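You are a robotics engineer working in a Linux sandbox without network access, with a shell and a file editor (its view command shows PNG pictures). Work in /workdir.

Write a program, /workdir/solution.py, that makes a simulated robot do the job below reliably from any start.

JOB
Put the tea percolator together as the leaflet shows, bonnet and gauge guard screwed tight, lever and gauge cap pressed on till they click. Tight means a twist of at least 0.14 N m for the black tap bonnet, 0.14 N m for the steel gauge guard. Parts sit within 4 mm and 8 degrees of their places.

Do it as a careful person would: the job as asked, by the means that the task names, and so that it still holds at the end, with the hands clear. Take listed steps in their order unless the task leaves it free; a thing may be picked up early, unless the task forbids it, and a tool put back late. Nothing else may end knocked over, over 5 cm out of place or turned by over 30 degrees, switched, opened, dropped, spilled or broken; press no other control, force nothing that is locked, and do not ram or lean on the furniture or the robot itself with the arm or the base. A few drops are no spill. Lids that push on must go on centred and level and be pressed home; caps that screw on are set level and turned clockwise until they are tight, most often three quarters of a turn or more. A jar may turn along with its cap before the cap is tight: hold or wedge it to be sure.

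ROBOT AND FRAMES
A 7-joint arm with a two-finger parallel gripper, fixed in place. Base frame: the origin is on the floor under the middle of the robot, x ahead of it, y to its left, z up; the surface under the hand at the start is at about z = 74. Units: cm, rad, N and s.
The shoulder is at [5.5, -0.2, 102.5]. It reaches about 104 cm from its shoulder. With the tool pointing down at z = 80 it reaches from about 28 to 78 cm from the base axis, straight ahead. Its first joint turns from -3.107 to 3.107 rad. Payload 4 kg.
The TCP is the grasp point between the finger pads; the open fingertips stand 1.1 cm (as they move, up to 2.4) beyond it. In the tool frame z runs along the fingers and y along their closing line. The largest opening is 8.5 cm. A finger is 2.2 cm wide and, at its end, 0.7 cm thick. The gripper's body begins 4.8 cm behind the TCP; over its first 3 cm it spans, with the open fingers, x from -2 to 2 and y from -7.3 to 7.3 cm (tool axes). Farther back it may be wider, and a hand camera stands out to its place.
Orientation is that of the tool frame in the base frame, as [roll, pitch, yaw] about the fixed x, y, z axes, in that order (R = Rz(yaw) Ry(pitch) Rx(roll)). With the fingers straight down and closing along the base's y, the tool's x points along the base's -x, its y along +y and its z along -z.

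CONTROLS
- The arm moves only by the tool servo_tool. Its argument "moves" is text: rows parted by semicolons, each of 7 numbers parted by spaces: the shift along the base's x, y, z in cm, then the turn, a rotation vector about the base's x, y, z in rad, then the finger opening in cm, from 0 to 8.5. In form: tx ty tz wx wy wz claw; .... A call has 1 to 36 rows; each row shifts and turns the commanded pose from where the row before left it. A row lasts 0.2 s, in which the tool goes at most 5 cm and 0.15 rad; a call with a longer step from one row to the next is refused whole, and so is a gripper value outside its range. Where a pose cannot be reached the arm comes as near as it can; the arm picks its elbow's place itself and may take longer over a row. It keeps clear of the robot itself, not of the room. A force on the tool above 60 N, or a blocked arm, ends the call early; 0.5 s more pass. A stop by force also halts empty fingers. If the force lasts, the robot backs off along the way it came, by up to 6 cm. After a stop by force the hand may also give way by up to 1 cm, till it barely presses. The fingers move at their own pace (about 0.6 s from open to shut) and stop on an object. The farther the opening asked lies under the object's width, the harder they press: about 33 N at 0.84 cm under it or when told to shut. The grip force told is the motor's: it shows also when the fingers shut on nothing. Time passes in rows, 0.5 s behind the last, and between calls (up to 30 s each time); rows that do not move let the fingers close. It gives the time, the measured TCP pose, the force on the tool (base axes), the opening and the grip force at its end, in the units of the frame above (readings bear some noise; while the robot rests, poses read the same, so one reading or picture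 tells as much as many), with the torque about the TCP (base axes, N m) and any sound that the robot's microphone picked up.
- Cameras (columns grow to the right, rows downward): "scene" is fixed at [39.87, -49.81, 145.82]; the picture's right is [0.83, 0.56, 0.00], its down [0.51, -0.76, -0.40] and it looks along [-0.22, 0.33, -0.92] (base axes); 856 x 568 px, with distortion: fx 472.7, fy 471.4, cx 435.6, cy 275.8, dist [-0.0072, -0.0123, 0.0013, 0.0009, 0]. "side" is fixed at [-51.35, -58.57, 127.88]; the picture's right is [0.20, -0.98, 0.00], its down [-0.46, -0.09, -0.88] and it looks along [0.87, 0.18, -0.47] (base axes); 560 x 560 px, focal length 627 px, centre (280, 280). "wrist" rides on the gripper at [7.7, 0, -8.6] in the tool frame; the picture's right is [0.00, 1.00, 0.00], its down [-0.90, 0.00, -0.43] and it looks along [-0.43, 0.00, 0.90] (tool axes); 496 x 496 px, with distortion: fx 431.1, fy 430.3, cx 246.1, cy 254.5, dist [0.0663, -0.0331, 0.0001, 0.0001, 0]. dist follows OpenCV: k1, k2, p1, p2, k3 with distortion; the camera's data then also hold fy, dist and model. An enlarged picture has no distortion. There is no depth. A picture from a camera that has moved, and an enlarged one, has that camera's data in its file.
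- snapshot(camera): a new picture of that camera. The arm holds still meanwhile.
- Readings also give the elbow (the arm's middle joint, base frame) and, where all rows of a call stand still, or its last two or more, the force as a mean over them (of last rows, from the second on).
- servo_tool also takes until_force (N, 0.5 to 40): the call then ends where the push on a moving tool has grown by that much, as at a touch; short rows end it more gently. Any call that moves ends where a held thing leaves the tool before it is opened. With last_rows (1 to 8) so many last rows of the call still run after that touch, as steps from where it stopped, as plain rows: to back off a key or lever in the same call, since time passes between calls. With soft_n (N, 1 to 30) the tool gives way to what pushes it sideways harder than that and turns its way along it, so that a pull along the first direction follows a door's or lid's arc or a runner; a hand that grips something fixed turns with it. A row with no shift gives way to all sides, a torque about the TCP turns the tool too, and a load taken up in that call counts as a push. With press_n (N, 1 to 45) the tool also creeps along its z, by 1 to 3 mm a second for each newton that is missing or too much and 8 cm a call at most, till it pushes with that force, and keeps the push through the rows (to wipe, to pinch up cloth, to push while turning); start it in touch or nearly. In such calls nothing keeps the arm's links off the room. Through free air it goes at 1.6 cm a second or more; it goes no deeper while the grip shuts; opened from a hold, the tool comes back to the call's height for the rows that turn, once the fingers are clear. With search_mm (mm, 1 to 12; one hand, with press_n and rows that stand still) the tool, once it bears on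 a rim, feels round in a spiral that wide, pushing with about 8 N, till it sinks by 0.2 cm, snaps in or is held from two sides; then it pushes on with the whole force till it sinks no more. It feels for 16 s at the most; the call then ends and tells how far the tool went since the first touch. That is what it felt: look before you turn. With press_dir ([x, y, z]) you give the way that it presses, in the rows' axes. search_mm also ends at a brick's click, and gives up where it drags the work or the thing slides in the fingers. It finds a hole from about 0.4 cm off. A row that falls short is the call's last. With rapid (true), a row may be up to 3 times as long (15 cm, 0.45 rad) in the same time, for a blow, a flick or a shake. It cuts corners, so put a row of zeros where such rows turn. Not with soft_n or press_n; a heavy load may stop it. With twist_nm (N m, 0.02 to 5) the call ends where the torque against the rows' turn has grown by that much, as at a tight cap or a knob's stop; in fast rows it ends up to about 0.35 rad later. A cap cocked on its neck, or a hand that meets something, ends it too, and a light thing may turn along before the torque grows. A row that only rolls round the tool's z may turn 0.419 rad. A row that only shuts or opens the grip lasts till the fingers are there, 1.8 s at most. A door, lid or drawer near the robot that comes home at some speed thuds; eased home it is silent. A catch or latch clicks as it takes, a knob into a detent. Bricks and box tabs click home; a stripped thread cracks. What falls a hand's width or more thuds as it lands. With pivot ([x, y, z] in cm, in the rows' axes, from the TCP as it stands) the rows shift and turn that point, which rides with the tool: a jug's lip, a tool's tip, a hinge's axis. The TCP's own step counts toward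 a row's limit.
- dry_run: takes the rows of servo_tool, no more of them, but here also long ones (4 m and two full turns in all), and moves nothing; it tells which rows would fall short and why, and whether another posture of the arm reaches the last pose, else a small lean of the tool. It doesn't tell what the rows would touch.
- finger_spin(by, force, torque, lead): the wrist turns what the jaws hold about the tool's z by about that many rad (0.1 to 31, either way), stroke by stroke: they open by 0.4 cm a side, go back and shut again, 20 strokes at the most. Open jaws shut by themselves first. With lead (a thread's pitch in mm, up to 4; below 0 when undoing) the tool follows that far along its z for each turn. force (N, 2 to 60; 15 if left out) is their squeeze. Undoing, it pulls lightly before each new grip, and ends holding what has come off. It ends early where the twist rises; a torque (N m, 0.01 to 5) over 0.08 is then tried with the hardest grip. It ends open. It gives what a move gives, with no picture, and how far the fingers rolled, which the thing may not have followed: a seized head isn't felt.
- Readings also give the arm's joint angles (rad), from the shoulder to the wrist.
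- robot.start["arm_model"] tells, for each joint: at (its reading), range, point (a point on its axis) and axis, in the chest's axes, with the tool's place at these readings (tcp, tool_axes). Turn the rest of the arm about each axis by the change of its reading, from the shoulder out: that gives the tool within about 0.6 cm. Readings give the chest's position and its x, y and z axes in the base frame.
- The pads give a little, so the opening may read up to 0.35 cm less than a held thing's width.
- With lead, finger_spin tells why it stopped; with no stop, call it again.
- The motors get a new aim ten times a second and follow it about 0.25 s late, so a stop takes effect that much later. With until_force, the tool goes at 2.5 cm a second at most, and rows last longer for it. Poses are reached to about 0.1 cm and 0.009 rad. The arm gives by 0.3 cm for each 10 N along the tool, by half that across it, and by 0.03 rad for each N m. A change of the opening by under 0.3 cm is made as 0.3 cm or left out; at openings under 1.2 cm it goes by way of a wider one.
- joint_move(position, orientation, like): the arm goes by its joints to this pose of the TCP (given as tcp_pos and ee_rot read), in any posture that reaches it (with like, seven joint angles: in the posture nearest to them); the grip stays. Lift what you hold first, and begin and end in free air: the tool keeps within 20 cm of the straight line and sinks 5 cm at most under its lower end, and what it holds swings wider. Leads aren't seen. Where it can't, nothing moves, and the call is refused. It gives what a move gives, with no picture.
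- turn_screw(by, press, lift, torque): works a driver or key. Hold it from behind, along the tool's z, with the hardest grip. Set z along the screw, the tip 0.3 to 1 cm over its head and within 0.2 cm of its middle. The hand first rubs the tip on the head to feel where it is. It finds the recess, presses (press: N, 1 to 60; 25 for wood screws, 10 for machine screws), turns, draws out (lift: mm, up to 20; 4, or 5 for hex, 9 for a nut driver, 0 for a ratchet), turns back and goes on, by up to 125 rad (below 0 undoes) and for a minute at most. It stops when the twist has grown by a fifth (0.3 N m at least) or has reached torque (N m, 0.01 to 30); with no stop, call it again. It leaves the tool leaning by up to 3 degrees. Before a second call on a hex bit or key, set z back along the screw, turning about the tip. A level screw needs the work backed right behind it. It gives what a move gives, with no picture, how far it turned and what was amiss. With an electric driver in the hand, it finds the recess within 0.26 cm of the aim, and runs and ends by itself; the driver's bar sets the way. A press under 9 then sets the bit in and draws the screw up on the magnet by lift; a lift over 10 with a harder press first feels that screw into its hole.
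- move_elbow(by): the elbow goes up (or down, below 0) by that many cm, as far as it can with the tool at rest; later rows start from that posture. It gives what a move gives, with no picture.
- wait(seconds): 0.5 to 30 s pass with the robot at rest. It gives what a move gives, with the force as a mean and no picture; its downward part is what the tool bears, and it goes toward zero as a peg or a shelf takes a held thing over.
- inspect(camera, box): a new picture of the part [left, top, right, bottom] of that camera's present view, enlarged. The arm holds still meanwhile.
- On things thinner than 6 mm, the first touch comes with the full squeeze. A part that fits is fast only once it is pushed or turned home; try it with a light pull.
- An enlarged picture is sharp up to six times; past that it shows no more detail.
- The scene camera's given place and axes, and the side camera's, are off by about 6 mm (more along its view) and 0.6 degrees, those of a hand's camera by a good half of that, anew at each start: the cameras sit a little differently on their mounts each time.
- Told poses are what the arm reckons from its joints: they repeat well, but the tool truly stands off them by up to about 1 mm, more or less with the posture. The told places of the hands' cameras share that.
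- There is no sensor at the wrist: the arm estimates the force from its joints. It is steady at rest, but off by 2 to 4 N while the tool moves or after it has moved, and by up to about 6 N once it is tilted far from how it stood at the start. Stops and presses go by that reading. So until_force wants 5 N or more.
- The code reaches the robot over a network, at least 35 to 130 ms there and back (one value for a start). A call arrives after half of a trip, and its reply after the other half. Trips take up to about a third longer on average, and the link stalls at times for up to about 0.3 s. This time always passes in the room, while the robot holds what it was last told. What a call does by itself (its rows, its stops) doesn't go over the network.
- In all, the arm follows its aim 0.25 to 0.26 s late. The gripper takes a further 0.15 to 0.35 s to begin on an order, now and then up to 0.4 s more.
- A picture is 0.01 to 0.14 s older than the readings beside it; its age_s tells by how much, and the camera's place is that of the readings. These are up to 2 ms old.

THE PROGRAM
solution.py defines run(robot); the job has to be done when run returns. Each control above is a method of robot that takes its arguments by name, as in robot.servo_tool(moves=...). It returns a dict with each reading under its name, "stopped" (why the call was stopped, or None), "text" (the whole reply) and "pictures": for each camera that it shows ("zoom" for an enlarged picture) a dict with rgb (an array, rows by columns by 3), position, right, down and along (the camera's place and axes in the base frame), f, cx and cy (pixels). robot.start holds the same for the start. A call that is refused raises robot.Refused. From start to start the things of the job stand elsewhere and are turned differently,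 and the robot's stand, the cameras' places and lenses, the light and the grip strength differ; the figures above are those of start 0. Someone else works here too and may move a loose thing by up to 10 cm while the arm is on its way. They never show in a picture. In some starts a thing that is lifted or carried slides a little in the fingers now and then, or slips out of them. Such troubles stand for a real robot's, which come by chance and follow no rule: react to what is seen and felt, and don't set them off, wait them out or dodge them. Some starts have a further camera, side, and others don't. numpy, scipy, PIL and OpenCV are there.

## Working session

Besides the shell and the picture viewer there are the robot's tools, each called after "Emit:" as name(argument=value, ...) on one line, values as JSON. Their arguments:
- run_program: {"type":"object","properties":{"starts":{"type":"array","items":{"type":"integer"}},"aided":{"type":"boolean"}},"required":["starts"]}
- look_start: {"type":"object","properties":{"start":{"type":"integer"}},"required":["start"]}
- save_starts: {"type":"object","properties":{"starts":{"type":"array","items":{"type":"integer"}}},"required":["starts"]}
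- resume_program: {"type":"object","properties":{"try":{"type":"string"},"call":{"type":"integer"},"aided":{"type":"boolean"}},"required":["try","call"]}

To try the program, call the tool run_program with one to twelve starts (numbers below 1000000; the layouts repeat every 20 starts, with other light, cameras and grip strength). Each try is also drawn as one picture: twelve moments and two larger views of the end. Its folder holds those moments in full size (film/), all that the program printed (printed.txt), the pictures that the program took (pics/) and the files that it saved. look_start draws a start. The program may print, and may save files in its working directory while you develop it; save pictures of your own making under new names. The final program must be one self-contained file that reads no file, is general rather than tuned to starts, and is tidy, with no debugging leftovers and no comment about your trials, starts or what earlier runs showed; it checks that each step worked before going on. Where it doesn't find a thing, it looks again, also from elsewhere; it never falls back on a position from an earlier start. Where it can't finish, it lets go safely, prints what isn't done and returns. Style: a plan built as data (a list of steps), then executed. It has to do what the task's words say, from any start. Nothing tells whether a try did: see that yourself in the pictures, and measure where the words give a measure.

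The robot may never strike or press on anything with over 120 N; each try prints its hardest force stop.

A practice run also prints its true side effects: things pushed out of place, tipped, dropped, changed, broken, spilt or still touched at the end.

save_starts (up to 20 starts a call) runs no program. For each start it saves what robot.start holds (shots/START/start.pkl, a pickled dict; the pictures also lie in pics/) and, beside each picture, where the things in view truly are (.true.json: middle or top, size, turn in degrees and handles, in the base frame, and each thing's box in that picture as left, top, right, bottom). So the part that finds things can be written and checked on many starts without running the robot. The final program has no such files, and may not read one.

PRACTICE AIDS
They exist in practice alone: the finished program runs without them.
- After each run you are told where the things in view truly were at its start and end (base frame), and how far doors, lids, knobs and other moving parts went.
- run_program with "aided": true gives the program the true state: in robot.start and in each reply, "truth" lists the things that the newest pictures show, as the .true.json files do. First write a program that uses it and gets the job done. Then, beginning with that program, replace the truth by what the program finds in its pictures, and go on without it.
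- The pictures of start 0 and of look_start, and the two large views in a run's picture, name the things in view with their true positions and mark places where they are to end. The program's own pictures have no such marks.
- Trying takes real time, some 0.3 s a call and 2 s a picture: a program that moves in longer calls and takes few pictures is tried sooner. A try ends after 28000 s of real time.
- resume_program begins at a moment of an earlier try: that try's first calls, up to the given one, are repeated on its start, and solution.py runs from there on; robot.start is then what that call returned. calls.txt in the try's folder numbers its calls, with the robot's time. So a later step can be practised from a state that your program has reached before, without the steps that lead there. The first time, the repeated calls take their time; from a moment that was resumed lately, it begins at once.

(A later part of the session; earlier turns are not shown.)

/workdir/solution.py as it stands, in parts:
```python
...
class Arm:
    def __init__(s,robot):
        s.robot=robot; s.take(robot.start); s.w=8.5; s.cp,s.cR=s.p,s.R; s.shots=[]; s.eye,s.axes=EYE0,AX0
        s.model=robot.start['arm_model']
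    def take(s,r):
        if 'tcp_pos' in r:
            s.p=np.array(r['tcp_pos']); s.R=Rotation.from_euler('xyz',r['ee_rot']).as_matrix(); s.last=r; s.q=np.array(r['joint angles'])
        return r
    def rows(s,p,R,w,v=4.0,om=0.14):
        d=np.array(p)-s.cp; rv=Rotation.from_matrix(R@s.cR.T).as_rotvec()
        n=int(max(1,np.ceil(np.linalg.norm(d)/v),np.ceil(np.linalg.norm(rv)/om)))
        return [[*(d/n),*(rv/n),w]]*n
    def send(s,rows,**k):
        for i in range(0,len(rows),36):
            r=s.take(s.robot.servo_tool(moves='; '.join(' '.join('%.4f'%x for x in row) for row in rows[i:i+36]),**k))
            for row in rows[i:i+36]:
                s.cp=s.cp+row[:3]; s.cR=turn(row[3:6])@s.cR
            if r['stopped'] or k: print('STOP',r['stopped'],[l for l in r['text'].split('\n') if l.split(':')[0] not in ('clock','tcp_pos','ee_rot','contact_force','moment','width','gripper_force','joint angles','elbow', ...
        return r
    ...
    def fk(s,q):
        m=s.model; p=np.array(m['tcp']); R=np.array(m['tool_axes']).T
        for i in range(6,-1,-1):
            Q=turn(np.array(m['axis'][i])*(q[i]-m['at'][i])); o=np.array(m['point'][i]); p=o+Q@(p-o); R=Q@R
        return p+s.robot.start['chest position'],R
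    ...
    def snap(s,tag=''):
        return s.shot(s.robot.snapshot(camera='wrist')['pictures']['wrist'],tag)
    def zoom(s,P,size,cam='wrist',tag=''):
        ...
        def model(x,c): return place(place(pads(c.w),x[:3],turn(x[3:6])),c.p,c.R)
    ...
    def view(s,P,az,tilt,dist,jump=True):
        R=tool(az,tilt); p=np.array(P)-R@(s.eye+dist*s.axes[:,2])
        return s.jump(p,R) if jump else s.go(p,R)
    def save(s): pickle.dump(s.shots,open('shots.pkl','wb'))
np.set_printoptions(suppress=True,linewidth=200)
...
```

View /workdir/pics/m.png

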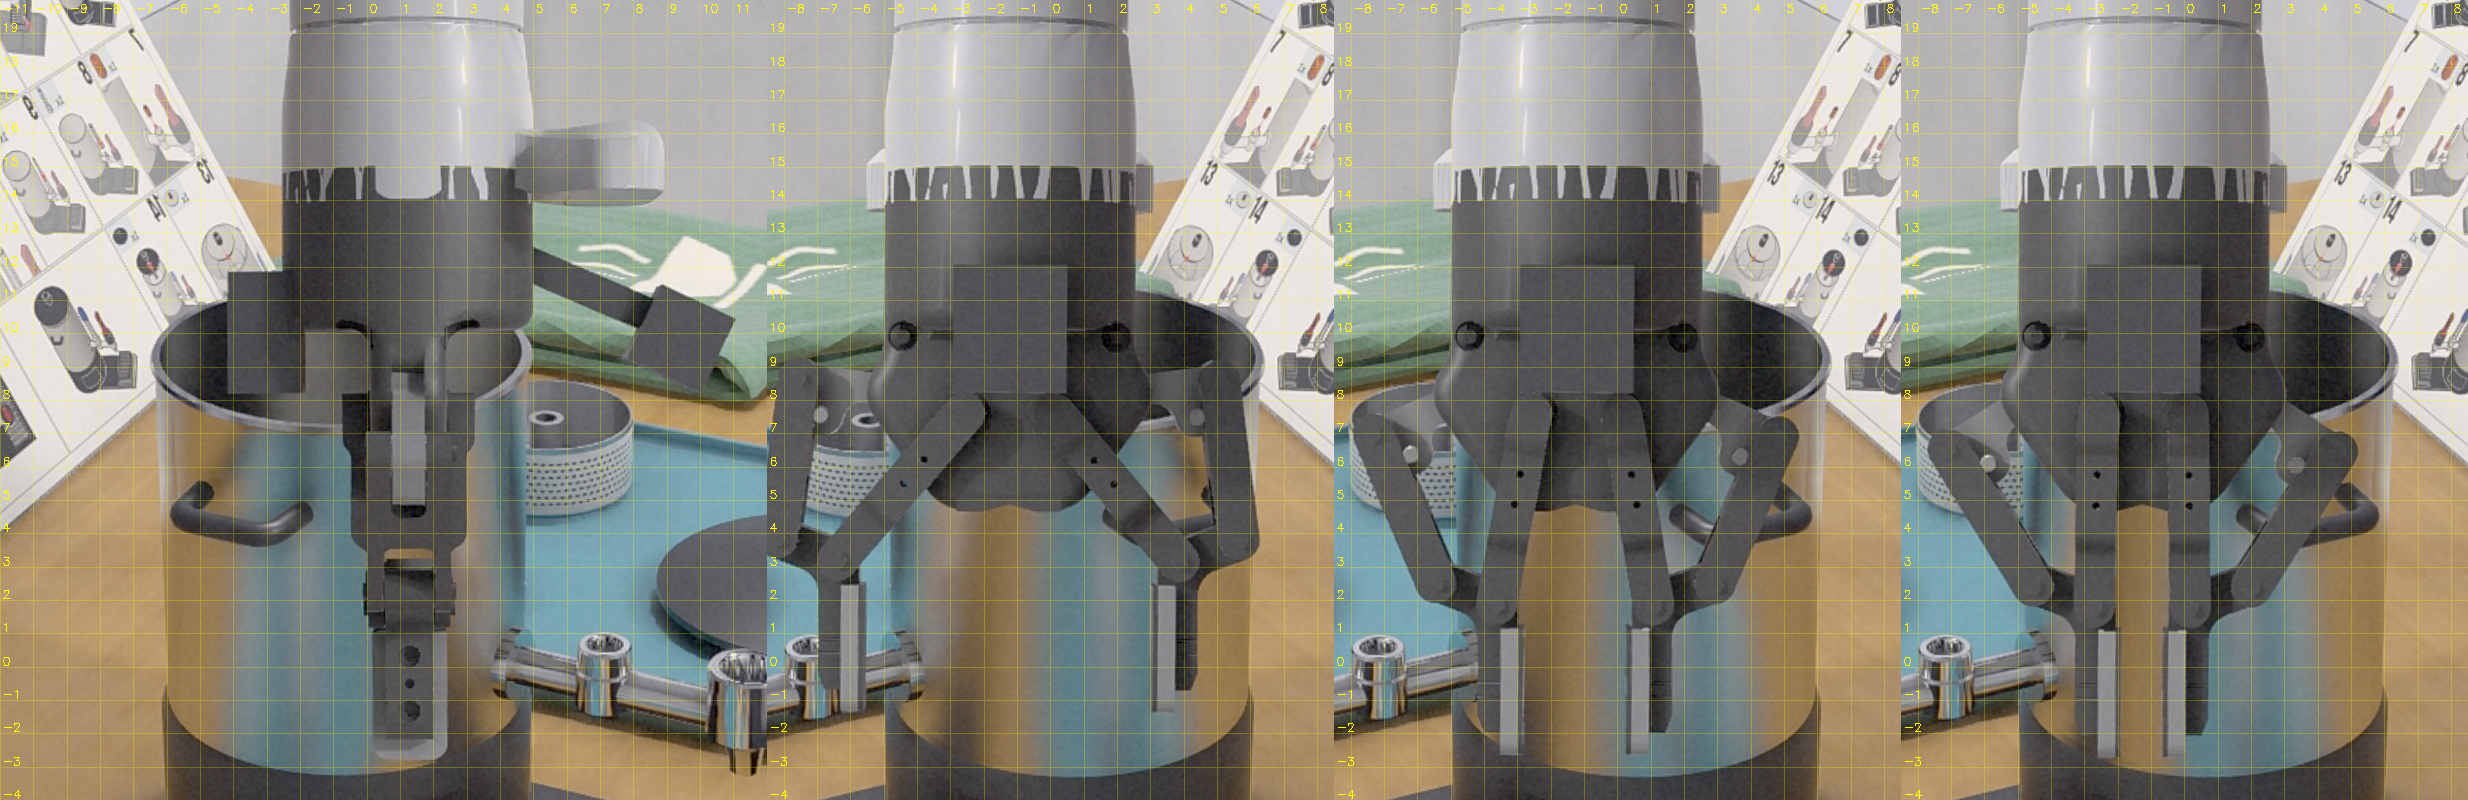

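```bash
mkdir -p /workdir/src; cd /workdir/src; cat > a_base.py <<'E'
"""Puts the tea percolator together in the order of its leaflet. Units: cm, rad, N."""
from dataclasses import dataclass, field

import cv2
import numpy as np
from scipy.optimize import least_squares
from scipy.spatial.transform import Rotation

UP = np.array([0., 0., 1.])


class Trouble(Exception):
    """Something did not go as it should."""


def turn(vector):
    return Rotation.from_rotvec(vector).as_matrix()


def turn_between(start, end):
    return Rotation.from_matrix(end @ start.T).as_rotvec()


def wrap(angle):
    return (angle + np.pi) % (2 * np.pi) - np.pi


def heading(vector):
    return np.arctan2(vector[1], vector[0])


def tool(azimuth, lean=0.):
    """Fingers down, the hand camera on the side `azimuth`, the hand leaning to that side."""
    return turn(azimuth * UP) @ turn([0, lean, 0]) @ np.diag([1., -1, -1])


# An outline is an array of edge points, each with the edge's direction.

def line(a, b, n=12):
    a, b = np.array(a, float), np.array(b, float)
    along = (np.arange(n)[:, None] + .5) / n
    return np.hstack([a + along * (b - a), np.tile((b - a) / np.linalg.norm(b - a), (n, 1))])


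def circle(r, z, n=48):
    t = (np.arange(n) + .5) / n * 2 * np.pi
    return np.stack([r * np.cos(t), r * np.sin(t), z + 0 * t, -np.sin(t), np.cos(t), 0 * t], 1)


def polygon(corners, n=12):
    return np.vstack([line(a, b, n) for a, b in zip(corners, corners[1:] + corners[:1])])


def rectangle(x, y, z, n=12):
    return polygon([(x, y, z), (-x, y, z), (-x, -y, z), (x, -y, z)], n)


def placed(outline, p, R=np.eye(3)):
    return np.hstack([outline[:, :3] @ R.T + p, outline[:, 3:] @ R.T])


def sight_lines(points, eye):
    """Points on the way from each point to the eye."""
    ray = eye - points
    ray /= np.linalg.norm(ray, axis=1, keepdims=True)
    return points[:, None] + ray[:, None] * np.geomspace(.06, 16, 48)[:, None]

E
cat > b_shapes.py <<'E'

@dataclass
class Shape:
    """A turned part, as (radius, height) from its foot up, with further rings and edges on it."""
    profile: list
    rings: list = ()
    edges: np.ndarray = field(default_factory=lambda: np.zeros((0, 6)))

    @property
    def height(self):
        return max(self.profile[-1][1], self.edges[:, 2].max(initial=0))

    def holds(self, points):
        r, z = np.array(self.profile).T
        radius = np.interp(points[..., 2], z + 1e-4 * np.arange(len(z)), r, 0, 0)
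        return np.hypot(points[..., 0], points[..., 1]) < radius - .012

    def all_edges(self, eye):
        edges = [circle(r, z) for r, z in [*self.profile, *self.rings]] + [self.edges]
        for (r0, z0), (r1, z1) in zip(self.profile, self.profile[1:]):
            if z1 - z0 > .5:
                cosine = (r0 + (eye[2] - z0) * (r1 - r0) / (z1 - z0)) / (np.hypot(*eye[:2]) + 1e-6)
                for side in (1, -1) if abs(cosine) < .98 else ():
                    a = heading(eye) + side * np.arccos(cosine)
                    out = np.array([np.cos(a), np.sin(a), 0])
                    edges.append(line(r0 * out + z0 * UP, r1 * out + z1 * UP, int(min(24, 4 + 5 * (z1 - z0)))))
        return np.vstack(edges)

    def outline(self, eye):
        """The edges that show from `eye`, in the shape's own frame."""
        edges = self.all_edges(eye)
        return edges[~self.holds(sight_lines(edges[:, :3], eye)).any(1)]

    def skin(self):
        rings = [circle(r0 + t * (r1 - r0), z0 + t * (z1 - z0), int(12 + 8 * max(r0, r1)))
                 for (r0, z0), (r1, z1) in zip(self.profile, self.profile[1:])
                 for t in np.linspace(0, 1, 2 + int(np.hypot(r1 - r0, z1 - z0)))]
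        return np.vstack(rings + [self.edges])[:, :3]


class Lever(Shape):
    """A cone with a flat blade on it, whose faces look along x."""

    def holds(self, points):
        x, y, z = np.abs(points[..., 0]), np.abs(points[..., 1]), points[..., 2]
        return super().holds(points) | ((x < .4) & (y < .85 + .1 * (z - 2.7)) & (z > 2.7) & (z < 6.1))


class Pan(Shape):
    """A flat box with slats across it, long along y."""

    def holds(self, points):
        return (np.abs(points - UP) < (2.7, 5.4, .95)).all(-1)

    def all_edges(self, eye):
        return self.edges


def blade():
    sides = [line((x, .9 * s, 2.8), (x, 1.25 * s, 5.8), 12) for x in (-.47, .47) for s in (1, -1)]
    return np.vstack(sides + [rectangle(.47, .95, 6.2, 10)])


def pan_edges():
    def rounded(x, y, z, c=.6):
        return [line((s * x, c - y, z), (s * x, y - c, z), 30) for s in (1, -1)] + \
               [line((c - x, s * y, z), (x - c, s * y, z), 20) for s in (1, -1)]
    return np.vstack(rounded(2.8, 5.5, 2) + rounded(2.8, 5.5, .1))


SHAPES = {
    'drip pan': Pan([(0, 0), (0, 2)], edges=pan_edges()),
    'valve cup': Shape([(.8, 0), (.97, .3), (.97, 3)], [(.79, 3)]),
    'plunger': Shape([(.6, 0), (.6, 2), (.4, 2), (.4, 5.45), (.3, 5.6)]),
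    'bonnet': Shape([(2, 0), (2, 2.16), (1.86, 2.53)], [(.47, 2.75)]),
    'lever': Lever([(1.2, 0), (.93, 2.7)], edges=blade()),
    'seal': Shape([(.52, 0), (.6, .11), (.61, 1.46), (.5, 1.6)], [(.29, 1.6)]),
    'guard': Shape([(1.5, 0), (1.49, 1.56), (1.05, 1.89), (1.03, 8.94), (.97, 9)], [(.84, 9)]),
    'tube': Shape([(.6, 0), (.6, 8.5), (.52, 8.6)], [(.39, 8.6)]),
    'cap': Shape([(1.4, 0), (1.41, 1.24), (1.15, 2.8), (.9, 3.1)]),
    'stem': Shape([(2.4, 0), (2.4, .44), (.5, 1.37), (.5, 7.3), (1.1, 7.3), (1.1, 7.5), (.5, 7.5), (.5, 12.58),
                   (.38, 12.8)]),
    'basket': Shape([(4.52, .3), (4.52, 4)], [(4.41, 4), (.9, 4), (.56, 4)]),
    'cover': Shape([(4.7, .4), (4.7, .55), (1.08, .6), (1.08, 2.4), (.9, 2.6)]),
    'lid': Shape([(7.8, 1.16), (1.56, 2.85), (1.6, 4.57), (1.31, 4.9)]),
}

# The body's frame stands on the table under the pot's axis, its x along the pipe toward the tap.
POT, GAUGE, TAP = 0., 11.65, 17.75
RIM = 22.5


@dataclass
class Thing:
    shape: Shape
    p: np.ndarray
    R: np.ndarray = field(default_factory=lambda: np.eye(3))

    def local(self, points):
        return (points - self.p) @ self.R

    def skin(self):
        return self.shape.skin() @ self.R.T + self.p

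    @property
    def middle(self):
        return self.p + self.R[:, 2] * self.shape.height / 2


def body_skin():
    parts = [Shape([(7.7, 0), (7.7, RIM)]).skin(),
             Shape([(1.7, 7), (1.7, 12.2)]).skin() + (TAP, 0, 0),
             Shape([(1, 8), (1, 11.85)]).skin() + (GAUGE, 0, 0),
             rectangle(3.35, 6.05, 1.2, 24)[:, :3] + (TAP, 0, 0)]
    parts += [rectangle(2.6, 10.95, z, 24)[:, :3] for z in (17.5, 19.5)]
    parts += [line((7.7, y, 10), (TAP, y, 10))[:, :3] for y in (-.8, .8)]
    return np.vstack(parts)


def fingertip(width):
    """How far the fingertips stand beyond the TCP."""
    return 2.4 - 5.7 + np.sqrt(5.7 ** 2 - (width / 2 - .55) ** 2)


def hand_boxes(width):
    """The hand as boxes (low corner, high corner) in the tool frame."""
    g, tip, elbow = width / 2, fingertip(width), min(6.1 + .2 * width, 7.4)
    finger = [((-1.1, g, tip - 3.75), (1.1, g + .68, tip)),
              ((-.75, g, tip - 3.75), (.75, g + 1.35, tip - .65)),
              ((-1.35, g, tip - 5.6), (1.35, g + 3, tip - 3.9)),
              ((-.6, g, tip - 7.5), (.6, (g + 3.6 + elbow) / 2, tip - 5.3)),
              ((-.6, g, -9.3), (.6, elbow, tip - 7.3)),
              ((-2, g, -10.3), (2, max(g + 1.4, 3), tip - 6.1))]
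    other = [((x0, -y1, z0), (x1, -y0, z1)) for (x0, y0, z0), (x1, y1, z1) in finger]
    rest = [((-2, -4.4, -10.3), (2, 4.4, -4.8)), ((-3.75, -3.75, -35), (3.75, 3.75, -10.3)),
            ((-5.45, -1.7, -12.1), (-3.2, 1.7, -8.45)), ((6.4, -2.2, -11.7), (9.6, 2.2, -8.5)),
            ((3.7, -1.5, -12.8), (7, 1.5, -10.3)), ((0, -4.5, -16.6), (7.5, 4.5, -14))]
    return np.array(finger + other + rest)


def room(points, p, R, width):
    """The least distance between the hand and the points."""
    boxes, local = hand_boxes(width), ((points - p) @ R)[:, None]
    outside = np.maximum(boxes[:, 0] - local, local - boxes[:, 1])
    return (np.linalg.norm(np.maximum(outside, 0), axis=2) + np.minimum(outside.max(2), 0)).min()


def pad_edges(width):
    gap, root = width / 2 + .017, fingertip(width) - 3.72
    edges = []
    for s in (1, -1):
        edges += [line((x, s * y, root + start), (x, s * y, root + 3), 16)
                  for x, y, start in ((1.1, gap + .154, .1), (1.1, gap + .661, .1), (-1.1, gap, .9))]
        edges += [line((1.1, s * (gap + y), z), (1.1, s * (gap + .61), z), 8)
                  for y, z in ((.05, root + 3.409), (.2, root))]
    return np.vstack(edges)

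E
python3 - <<'E'
import numpy as np
f=lambda w:2.4-5.7+np.sqrt(5.7**2-(w/2-.55)**2)-3.72
print(f(2),f(5),f(8.5))
E
```

```text
-1.3377909225372573 -1.6639286785928622 -2.6841033222642405
```

```bash
cd /workdir/src; sed -i 's|return 2.4 - 5.7 + np.sqrt(5.7 \*\* 2|return 2.4 - 5.83 + np.sqrt(5.83 ** 2|' b_shapes.py; cat > c_vision.py <<'E'

class Shot:
    """A picture with its camera."""

    def __init__(self, picture, eye=None, axes=None):
        self.rgb = picture['rgb'].astype(np.float32)
        self.eye = np.array(picture['position'], float) if eye is None else eye
        told = np.array([picture[k] for k in ('right', 'down', 'along')]).T
        self.axes = Rotation.from_matrix(told).as_matrix() if axes is None else axes
        self.focal = np.array([picture['f'], picture.get('fy', picture['f'])])
        self.centre = np.array([picture['cx'], picture['cy']])
        self.dist = np.array(picture.get('dist', np.zeros(5)), float)
        smooth = cv2.GaussianBlur(np.sqrt(self.rgb + 8) * 20, (0, 0), 1.)
        self.slopes = cv2.Sobel(smooth, cv2.CV_32F, 1, 0) / 8, cv2.Sobel(smooth, cv2.CV_32F, 0, 1) / 8
        self.hand = None

    def pixels(self, points):
        local = (np.asarray(points) - self.eye) @ self.axes
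        xy = local[..., :2] / np.maximum(local[..., 2:], 1e-3)
        if self.dist.any():
            k1, k2, p1, p2, k3 = self.dist
            x, y = xy[..., 0], xy[..., 1]
            r2 = np.minimum(x * x + y * y, 1.5)
            gain = 1 + r2 * (k1 + r2 * (k2 + r2 * k3))
            xy = np.stack([x * gain + 2 * p1 * x * y + p2 * (r2 + 2 * x * x),
                           y * gain + p1 * (r2 + 2 * y * y) + 2 * p2 * x * y], -1)
        return xy * self.focal + self.centre

    def per_cm(self, point):
        return self.focal[0] / ((point - self.eye) @ self.axes[:, 2])

    def inside(self, uv, margin=3):
        return ((uv > margin) & (uv < np.array(self.rgb.shape[1::-1]) - 1 - margin)).all(-1)

    def sample(self, uv, image=None):
        uv = uv.astype(np.float32)
        return cv2.remap(self.rgb if image is None else image, uv[..., 0], uv[..., 1], cv2.INTER_LINEAR,
                         borderMode=cv2.BORDER_REPLICATE)

    def normals(self, outline):
        uv = self.pixels(outline[:, :3])
        tangent = self.pixels(outline[:, :3] + .01 * outline[:, 3:]) - uv
        return uv, tangent[:, ::-1] * (1, -1) / (np.linalg.norm(tangent, axis=1, keepdims=True) + 1e-9)

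    def match(self, outline, reach):
        """For each outline point the nearest clear edge across it: place, normal and weight."""
        uv, normal = self.normals(outline)
        steps = np.arange(-reach, reach + .01, .25)
        at = uv[:, None] + steps[:, None] * normal[:, None]
        gx, gy = (self.sample(at, slope) for slope in self.slopes)
        strength = np.linalg.norm(gx * normal[:, :1, None] + gy * normal[:, 1:, None], axis=2)
        peak = np.zeros(strength.shape, bool)
        peak[:, 1:-1] = (strength[:, 1:-1] >= strength[:, :-2]) & (strength[:, 1:-1] > strength[:, 2:])
        best = np.arange(len(uv)), (peak * strength / (strength + 4) * np.exp(-.5 * (steps / reach) ** 2)).argmax(1)
        weight = strength[best] ** 2 / ((gx[best] ** 2 + gy[best] ** 2).sum(1) + 4)
        return at[best], normal, weight * (peak[best] & self.inside(uv))

    def agreement(self, outline, span):
        """How well the outline lies on edges, for each shift of up to `span` pixels."""
        uv, normal = self.normals(outline)
        gx, gy = (np.pad(slope, ((span, span), (span, span), (0, 0))) for slope in self.slopes)
        energy = (gx * gx + gy * gy).sum(2) + 4
        xx, xy, yy = ((a * b).sum(2) / energy for a, b in ((gx, gx), (gx, gy), (gy, gy)))
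        total, seen = np.zeros((2 * span + 1,) * 2, np.float32), self.inside(uv)
        for (u, v), (a, b) in zip(np.round(uv[seen]).astype(int), normal[seen].astype(np.float32)):
            at = np.s_[v:v + 2 * span + 1, u:u + 2 * span + 1]
            total += (a * a - b * b) * (xx[at] - yy[at]) + 4 * a * b * xy[at]
        return total / max(seen.sum(), 1)

    def best_shift(self, outline, span):
        total = self.agreement(outline, span)
        v, u = np.unravel_index(total.argmax(), total.shape)
        return np.array([u - span, v - span]), total.max()

    def on_level(self, uv, z):
        """Where the sight line through a pixel meets the height z."""
        matrix = np.array([[self.focal[0], 0, self.centre[0]], [0, self.focal[1], self.centre[1]], [0, 0, 1]])
        xy = cv2.undistortPoints(np.array(uv, float).reshape(1, 1, 2), matrix, self.dist).ravel()
        ray = self.axes @ np.r_[xy, 1]
        return self.eye + ray * (z - self.eye[2]) / ray[2]

    def unhidden(self, points, others=()):
        """Which points are in the picture and behind neither the fingers nor the other things."""
        way = sight_lines(points, self.eye)
        free = self.inside(self.pixels(points))
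        for thing in others:
            free &= ~thing.shape.holds(thing.local(way)).any(1)
        if self.hand:
            p, R, width = self.hand
            eye, local = (self.eye - p) @ R, (points - p) @ R
            for low, high in hand_boxes(width)[[0, 1, 2, 6, 7, 8]]:
                a, b = (low - local) / (eye - local + 1e-9), (high - local) / (eye - local + 1e-9)
                enter, leave = np.minimum(a, b).max(1), np.maximum(a, b).min(1)
                free &= (enter > leave) | (leave < .01)
        return free


def fit(shots, outlines, pose, start, spread, reaches=(8, 5, 3, 2)):
    """Lays outlines on the pictures' edges. pose(x, shot) places them; x stays near `start`.

    outlines(x, shot) gives what the shot shows, in the frame that pose places. Returns x and the share that fits.
    """
    start, spread = np.array(start, float), np.array(spread, float)
    x = start.copy()
    for reach in reaches:
        views = [(shot, outlines(x, shot)) for shot in shots]
        views = [(shot, edges, *shot.match(placed(edges, *pose(x, shot)), reach)) for shot, edges in views if len(edges)]
        if not views:
            return x, 0.
        weight = np.concatenate([view[-1] for view in views])

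        def misses(y):
            return np.concatenate([((shot.pixels(placed(edges, *pose(y, shot))[:, :3]) - at) * normal).sum(1)
                                   for shot, edges, at, normal, _ in views])

        def costs(d):
            r = np.sqrt(weight) * misses(start + d * spread) * 4 / reach
            return np.r_[np.sign(r) * np.sqrt(np.log1p(r * r)) * reach / 2.8, d]

        x = start + least_squares(costs, (x - start) / spread, max_nfev=12).x * spread
    return x, float(np.mean(weight * (np.abs(misses(x)) < 1.6)))


def seen_edges(thing, shot, others=()):
    edges = thing.shape.outline(thing.local(shot.eye))
    return edges[shot.unhidden(placed(edges, thing.p, thing.R)[:, :3], others)]


def find_near(shots, thing, span, others=(), rise=.01, spin=1e-4):
    """The thing's pose near the one supposed: up to `span` aside, about `rise` up and `spin` turned."""
    first, p = shots[0], thing.p
    edges = placed(seen_edges(thing, first, others), thing.p, thing.R)
    if len(edges) < 8:
        return thing, 0.
    middle = edges[:, :3].mean(0)
    shift, _ = first.best_shift(edges, int(min(span * first.per_cm(middle), 150)) + 1)
    p = p + first.on_level(first.pixels(middle) + shift, middle[2]) - middle

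    def pose(x, _=None):
        return p + x[:3], turn(x[3] * UP) @ thing.R

    x, share = fit(shots, lambda x, shot: seen_edges(Thing(thing.shape, *pose(x)), shot, others), pose,
                   np.zeros(4), (.3, .3, rise, spin), (5, 3, 2))
    return Thing(thing.shape, *pose(x)), share


def find_ring(shots, centre, inner, outer, span):
    """The middle of a flat ring: edges along both rims, none between them."""
    step = (outer - inner) / 14
    n, m = int((outer + .1) / step), int(span / step)
    y, x = np.mgrid[-n:n + 1, -n:n + 1] * step
    r, angle = np.hypot(x, y), np.arctan2(y, x)
    rims = sum(np.exp(-.5 * ((r - q) / step) ** 2) / q for q in (inner, outer))
    band = 1. * ((r > inner + 2.5 * step) & (r < outer - 2.5 * step))
    kernels = rims * np.cos(2 * angle) / rims.sum(), rims * np.sin(2 * angle) / rims.sum(), -band / band.sum()
    y, x = np.mgrid[-n - m:n + m + 1, -n - m:n + m + 1] * step
    total = 0
    for shot in shots:
        image = cv2.GaussianBlur(shot.sample(shot.pixels(centre + np.stack([x, y, 0 * x], -1))), (0, 0), .8)
        gx, gy = cv2.Sobel(image, cv2.CV_32F, 1, 0) / 8, cv2.Sobel(image, cv2.CV_32F, 0, 1) / 8
        a, b = (gx * gx - gy * gy).sum(2), (2 * gx * gy).sum(2)
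        size = np.hypot(a, b)
        total += sum(cv2.filter2D(layer / (size + 16), -1, kernel.astype(np.float32))
                     for layer, kernel in zip((a, b, size), kernels))[n:-n, n:-n] / len(shots)
    v, u = np.unravel_index(total.argmax(), total.shape)
    return centre + ((u - m) * step, (v - m) * step, 0), float(total.max())

E
cat > d_arm.py <<'E'

class Arm:
    """The arm with its gripper and its hand camera."""

    def __init__(self, robot):
        self.robot, self.model = robot, robot.start['arm_model']
        self.read(robot.start)
        self.aim_p, self.aim_R, self.opening = self.p, self.R, min(self.width, 8.5)
        self.lens = Shot(robot.start['pictures']['wrist'])
        self.eye, self.axes = np.array([7.69, 0, -8.72]), self.R.T @ self.lens.axes
        self.base = np.array(robot.start['chest position']) + self.model['point'][0]

    def read(self, reply):
        self.p, self.R = np.array(reply['tcp_pos']), Rotation.from_euler('xyz', reply['ee_rot']).as_matrix()
        self.q, self.width = np.array(reply['joint angles']), reply['width']
        self.force, self.reply = np.array(reply['contact_force']), reply
        return reply

    def rebase(self):
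        self.aim_p, self.aim_R = self.p, self.R

    def send(self, rows, **options):
        for first in range(0, len(rows), 36):
            part = np.round(rows[first:first + 36], 4)
            text = '; '.join(' '.join(f'{value:.4f}' for value in row) for row in part)
            reply = self.read(self.robot.servo_tool(moves=text, **options))
            for row in part:
                self.aim_p, self.aim_R = self.aim_p + row[:3], turn(row[3:6]) @ self.aim_R
            LOG.call('servo', self, options, len(part))  #DEV
            if reply['stopped'] or 'press_n' in options:
                self.rebase()
                break
        return reply

    def move(self, p=None, R=None, opening=None, step=4., swing=.14, rest=0, **options):
        """A straight move in rows of `step` cm and `swing` rad at most, then `rest` rows at rest."""
        shift = np.zeros(3) if p is None else p - self.aim_p
        spin = np.zeros(3) if R is None else turn_between(self.aim_R, R)
        self.opening = self.opening if opening is None else float(np.clip(opening, 0, 8.5))
        n = int(max(1, np.ceil(np.linalg.norm(shift) / step), np.ceil(np.linalg.norm(spin) / swing)))
        return self.send([[*shift / n, *spin / n, self.opening]] * n + [[0] * 6 + [self.opening]] * rest, **options)

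    def settle(self, p, R, within=.035):
        """Moves until the readings show the pose."""
        for _ in range(4):
            if np.linalg.norm((p - self.p)[:2]) < within and abs(p[2] - self.p[2]) < 3 * within:
                break
            self.move(self.aim_p + p - self.p, R, rest=1)

    def forward(self, q):
        p, R = np.array(self.model['tcp']), np.array(self.model['tool_axes']).T
        for i in reversed(range(7)):
            Q, point = turn(np.array(self.model['axis'][i]) * (q[i] - self.model['at'][i])), self.model['point'][i]
            p, R = point + Q @ (p - point), Q @ R
        return p + self.robot.start['chest position'], R

    def outward(self, p):
        return heading(p - self.base)

    def posture(self, p, R):
        """Joint angles for the pose with the elbow up, or None if it is out of reach."""
        azimuth = self.outward(p - 31 * R[:, 2])
        liked = np.array([azimuth, .3, 0, 1.7, 0, 1.15, wrap(heading(R[:, 0]) - azimuth)])
        low, high = (np.array(self.model['range']) + (.08, -.08)).T

        def misses(q):
            at, axes = self.forward(q)
            return np.r_[at - p, 30 * turn_between(R, axes), (q - liked) * (.05, .005, .05, .005, .025, .005, .005)]

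        best = least_squares(misses, np.clip(liked, low + .01, high - .01), bounds=(low, high), max_nfev=30)
        return best.x if np.linalg.norm(best.fun[:6]) < .05 and best.x[3] > .3 else None

    def jump(self, p, R):
        q = self.posture(p, R)
        if q is None:
            raise Trouble('a pose is out of reach')
        angles = Rotation.from_matrix(R).as_euler('xyz')
        reply = self.read(self.robot.joint_move(position=p.tolist(), orientation=angles.tolist(), like=q.tolist()))
        self.aim_p, self.aim_R = p, R
        LOG.call('jump', self, {}, 0)  #DEV
        if reply['stopped']:
            self.rebase()
        return reply

    def shot(self, picture):
        shot = Shot(picture, self.p + self.R @ self.eye, self.R @ self.axes)
        shot.hand = self.p, self.R, self.width
        LOG.shot(shot, picture)  #DEV
        return shot

    def snapshot(self):
        return self.shot(self.robot.snapshot(camera='wrist')['pictures']['wrist'])

    def zoom(self, points, margin=0.):
        """An enlarged picture round the points, with `margin` cm to spare."""
        lens, points = self.lens, np.atleast_2d(points)
        lens.eye, lens.axes = self.p + self.R @ self.eye, self.R @ self.axes
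        uv, size = lens.pixels(points), np.array(lens.rgb.shape[1::-1])
        half = np.clip(np.ptp(uv, axis=0).max() / 2 + margin * lens.per_cm(points.mean(0)), 42, size.min() / 2)
        middle = np.clip((uv.min(0) + uv.max(0)) / 2, half, size - half)
        box = np.r_[middle - half, middle + half].astype(int).tolist()
        return self.shot(self.robot.inspect(camera='wrist', box=box)['pictures']['zoom'])

    def viewing(self, point, R, distance):
        """The TCP's place from which the camera looks straight at the point."""
        return point - R @ (self.eye + distance * self.axes[:, 2])

    def calibrate(self):
        """Corrects the camera's mount by the finger pads in its pictures."""
        shots = []
        for width, z in (5, .3), (8.5, -.3):
            self.move(opening=width, rest=5)
            shots += [self.zoom(self.p + self.R @ (1.1, side * (width / 2 + .3), z), 2.5) for side in (1, -1)]

        def pose(x, shot):
            p, R, _ = shot.hand
            return p + R @ x[:3], R @ turn(x[3:])

        def edges(_, shot):
            return pad_edges(shot.hand[2])

        guesses = []
        for depth in np.arange(-1.2, 1.21, .15):
            x = np.r_[-depth * self.eye / np.linalg.norm(self.eye), 0, 0, 0]
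            (a, good_a), (b, good_b) = (s.best_shift(placed(edges(x, s), *pose(x, s)), 70) for s in shots[:2])
            x[:3] += self.axes[:, :2] @ (a + b) / 2 / shots[0].per_cm(self.p)
            guesses.append((good_a + good_b - .01 * np.abs(a - b).sum(), x))
        x, spread = max(guesses, key=lambda guess: guess[0])[1], (.5, .5, .5, .006, .006, .006)
        x, _ = fit(shots[:2], edges, pose, x, spread, (12, 8, 5))
        x, share = fit(shots, edges, pose, x, spread, (6, 3, 2))
        LOG.say('calib', x, share, max(g[0] for g in guesses))  #DEV
        LOG.draw(shots, [placed(edges(x, s), *pose(x, s)) for s in shots], 'calib')  #DEV
        if share > .3:
            self.eye, self.axes = turn(-x[3:]) @ (self.eye - x[:3]), turn(-x[3:]) @ self.axes
        return share > .3

E
cat > z_log.py <<'E'

import pickle, time
np.set_printoptions(suppress=True, linewidth=220, precision=3)
class Log:
    def __init__(s): s.f = None; s.n = 0; s.k = 0; s.truth = {}; s.shots = []; s.t0 = time.time(); s.quiet = False
    def say(s, *a):
        if s.quiet: return
        if s.f is None: s.f = open('log.txt', 'w')
        print(*[np.round(x, 3) if isinstance(x, (float, np.floating)) else x for x in a], file=s.f, flush=True)
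    def call(s, kind, arm, options, n):
        r = arm.reply
        skip = ('clock','tcp_pos','ee_rot','contact_force','moment','width','gripper_force','joint angles','elbow','chest position','chest axes',"joints allow a turn about the tool's z of")
        extra = [l for l in r['text'].split('\n') if l.split(':')[0] not in skip and l.strip()]
        s.say('  ', '#%d' % s.n, kind, n, options or '', np.round(arm.p, 2), 'err', np.round(arm.p - arm.aim_p, 2), np.round(turn_between(arm.aim_R, arm.R), 3), 'F', r['contact_force'], 'M', r['moment'], 'w', r['width'], r['gripper_force'], 'q7', round(arm.q[6], 2), 't', r['clock'], *(['|', r['stopped'], extra] if extra or r['stopped'] else []))
    def shot(s, shot, pic):
        shot.n = s.n
        s.shots.append(dict({k: v for k, v in pic.items() if k != 'rgb'}, n=s.n, eye=shot.eye, axes=shot.axes, hand=shot.hand))
        pickle.dump(s.shots, open('shots.pkl', 'wb'))
    def draw(s, shots, outlines, name):
        if s.quiet: return
        ims = []
        for shot, E in zip(shots, outlines):
            im = (255 * (shot.rgb / 255) ** .7).astype(np.uint8)
            for u in shot.pixels(E[:, :3]):
                if np.abs(u).max() < 5000: cv2.circle(im, tuple(np.round(u * 8).astype(int)), 7, (0, 255, 0), -1, cv2.LINE_AA, 3)
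            ims.append(im)
        cv2.imwrite('o%03d_%s.jpg' % (s.n, name.replace(' ', '_')), np.hstack(ims)[..., ::-1])
    def wrap(s, robot):
        log = s
        class Proxy:
            start = robot.start; Refused = robot.Refused
            def __getattr__(self, name):
                def call(**k):
                    r = getattr(robot, name)(**k); log.n += 1; log.note(r); return r
                return call
        s.note(robot.start); return Proxy()
    def note(s, r):
        t = r.get('truth')
        if t:
            if isinstance(t, dict): t = t.get('things', [])
            for th in t: s.truth[th['name']] = dict(th, n=s.n)
    def true(s, name):
        for k, v in s.truth.items():
            if k.split()[-1] == name.split()[-1]: return v
LOG = Log()
E
cat > e_exp1.py <<'E'

def true_thing(name):
    t = LOG.true(name)
    return Thing(SHAPES[name], np.r_[t['centre'][:2], t['foot_top_z'][0]], turn(np.radians(t['yaw'] + 90) * UP))

def run(robot):
    robot = LOG.wrap(robot); a = Arm(robot); d = np.radians
    LOG.say(type(robot.start.get('truth')), list(LOG.truth))
    a.calibrate()
    a.jump(np.array([45., -10, 112]), tool(d(-90), d(-20))); a.snapshot()
    t = LOG.true('percolator'); Rb = turn(np.radians(t['yaw'] + 270) * UP); ob = np.r_[t['centre'][:2], 74] - Rb[:, 0] * 6.75
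    az = heading(Rb[:, 0]) + np.pi / 2
    tap = ob + Rb @ (TAP, 0, 12.2); gauge = ob + Rb @ (GAUGE, 0, 11.85)
    R = tool(az); a.jump(tap + 22 * UP, R); a.move(tap + 6 * UP)
    tap, s = find_ring([a.zoom(tap, 2.3)], tap, 1.19, 1.595, .5); LOG.say('tap', tap, s)
    gauge, s = find_ring([a.zoom(gauge, 1.7)], gauge, .775, 1., .5); LOG.say('gauge', gauge, s)
    def pick(name, tipz, width, paz, squeeze=.5):
        th = true_thing(name); Rp = tool(paz); top = th.p + th.shape.height * UP
        a.move(np.r_[a.p[:2], 106], opening=min(width + 2, 8.5)); a.jump(np.r_[top[:2], 104], Rp); a.move(top + 7 * UP)
        sh = a.zoom(th.skin(), .7); th2, s = find_near([sh], th, .6); LOG.say(name, th.p, th2.p, s)
        LOG.draw([sh], [placed(seen_edges(th2, sh), th2.p, th2.R)], name); th = th2
        g = th.p + (tipz + fingertip(width)) * UP
        a.move(g); a.settle(g, Rp); a.move(opening=width - squeeze, rest=5)
        loc = (th.p - a.p) @ a.R; loc[1] = 0
        a.move(a.aim_p + 3 * UP, step=1.5); a.move(np.r_[a.aim_p[:2], 106]); return th, loc, a.R.T @ th.R
    def inhand(th, loc, Rl):
        held = Thing(th.shape, a.p + a.R @ loc, a.R @ Rl); sh = a.zoom(held.skin(), .5)
        pose = lambda x, _=None: (held.p + a.R @ x[:3], turn(a.R[:, 1] * x[3]) @ held.R)
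        x, s = fit([sh], lambda x, shot: seen_edges(Thing(th.shape, *pose(x)), shot), pose, np.zeros(4), (.2, .03, .2, .02), (10, 6, 3, 2))
        LOG.say('in hand', loc, x, s); h = Thing(th.shape, *pose(x)); LOG.draw([sh], [placed(seen_edges(h, sh), h.p, h.R)], 'held')
    def insert(name, loc, site, entry, lowest, force=8, **k):
        g = np.r_[site[:2], entry + .4] - R @ loc
        a.move(g); a.settle(g, R); a.zoom(np.r_[site[:2], entry + 1], 3)
        a.move(a.aim_p + (lowest - entry - .4) * UP, step=.25, until_force=force, rest=2)
        LOG.say('foot at', a.p + a.R @ loc); a.zoom(np.r_[site[:2], entry + 1], 3)
    def leave(name, width, site):
        a.move(opening=width + 1.5, rest=4); a.move(a.aim_p + 6 * UP); a.zoom(site + UP, 4); LOG.say('TRUE', LOG.true(name))
    th, loc, Rl = pick('valve cup', 2.2, 1.94, d(-90))
    a.jump(tap + 22 * UP, R); inhand(th, loc, Rl); insert('valve cup', loc, tap, tap[2], tap[2] - 2.05); leave('valve cup', 1.94, tap)
    th, loc, Rl = pick('plunger', 4.0, .8, d(-90))
    a.jump(tap + 22 * UP, R); inhand(th, loc, Rl); insert('plunger', loc, tap, tap[2] + .8, tap[2] - 3.5, 6); leave('plunger', .8, tap)
    th, loc, Rl = pick('bonnet', .6, 4, d(-90))
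    a.jump(tap + 22 * UP, R); inhand(th, loc, Rl); insert('bonnet', loc, tap, tap[2] + 3, tap[2] - 2, 7)
    for i in range(2):
        r = a.read(robot.finger_spin(by=6, force=20, torque=.2, lead=2)); LOG.call('spin', a, {}, 0); a.rebase(); a.opening = a.width
        a.zoom(tap + UP, 4); LOG.say('TRUE', LOG.true('bonnet'))
    leave('bonnet', 4, tap)
E
cat > ../build.sh <<'E'
#!/bin/bash
cd /workdir/src; cat a_base.py z_log.py b_shapes.py c_vision.py d_arm.py "$@" > ../solution.py; python3 -m py_compile ../solution.py
E
chmod +x ../build.sh; ../build.sh e_exp1.py
```

```text
(no output)
```

Emit:
run_program(starts=[1], aided=true)

```text
start 1: the program ran to its end; ended at 176 s after 86 calls; force stops 0; side effects: none; picture: runs/008_start1/film.png
truly, at the start (base frame, cm): tea percolator middle [39.5, 9.0, 85.2], turned -90.0 degrees; white valve cup middle [54.5, -9.0, 75.9], turned -90.0 degrees; brass plunger middle [29.5, -10.0, 77.2], turned -90.0 degrees; orange gauge seal middle [54.2, -29.3, 75.2], turned -90.0 degrees; clear gauge tube middle [29.5, -16.0, 78.7], turned -90.0 degrees; steel riser stem middle [29.8, -27.0, 80.8], turned -90.0 degrees; steel tea basket middle [52.5, 44.0, 76.4], turned -90.0 degrees; steel basket cover middle [52.5, 30.0, 75.7], turned -90.0 degrees; percolator lid middle [35.0, 37.0, 76.8], turned -90.0 degrees; grey drip pan middle [44.0, -13.5, 75.4], turned -90.0 degrees; black tap bonnet middle [54.0, -16.5, 75.8], turned -90.0 degrees; red tap lever middle [54.2, -23.0, 77.5], turned -90.0 degrees; steel gauge guard middle [37.5, -22.5, 78.9], turned -90.0 degrees; blue gauge cap middle [37.5, -29.2, 75.9], turned -90.0 degrees; teal parts tray middle [42.0, 37.0, 74.7], turned -90.0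 degrees
truly, at the end (base frame, cm): tea percolator middle [39.4, 9.0, 85.2], turned -90.0 degrees; white valve cup middle [28.5, 8.8, 85.7], turned -90.0 degrees; brass plunger middle [28.5, 8.9, 87.8], turned -89.0 degrees; orange gauge seal middle [54.2, -29.3, 75.2], turned -90.0 degrees; clear gauge tube middle [29.5, -16.0, 78.7], turned -90.0 degrees; steel riser stem middle [29.8, -27.0, 80.8], turned -90.0 degrees; steel tea basket middle [52.5, 44.0, 76.4], turned -90.0 degrees; steel basket cover middle [52.5, 30.0, 75.7], turned -90.0 degrees; percolator lid middle [35.0, 37.0, 76.8], turned -90.0 degrees; grey drip pan middle [44.0, -13.5, 75.4], turned -90.0 degrees; black tap bonnet middle [28.5, 8.9, 86.8], turned -56.0 degrees; red tap lever middle [54.2, -23.0, 77.5], turned -90.0 degrees; steel gauge guard middle [37.5, -22.5, 78.9], turned -90.0 degrees; blue gauge cap middle [37.5, -29.2, 75.9], turned -90.0 degrees; teal parts tray middle [42.0, -19.0, 75.1], turned -90.0 degrees; teal parts tray middle [42.0, 37.0, 74.7], turned -90.0 degrees
```

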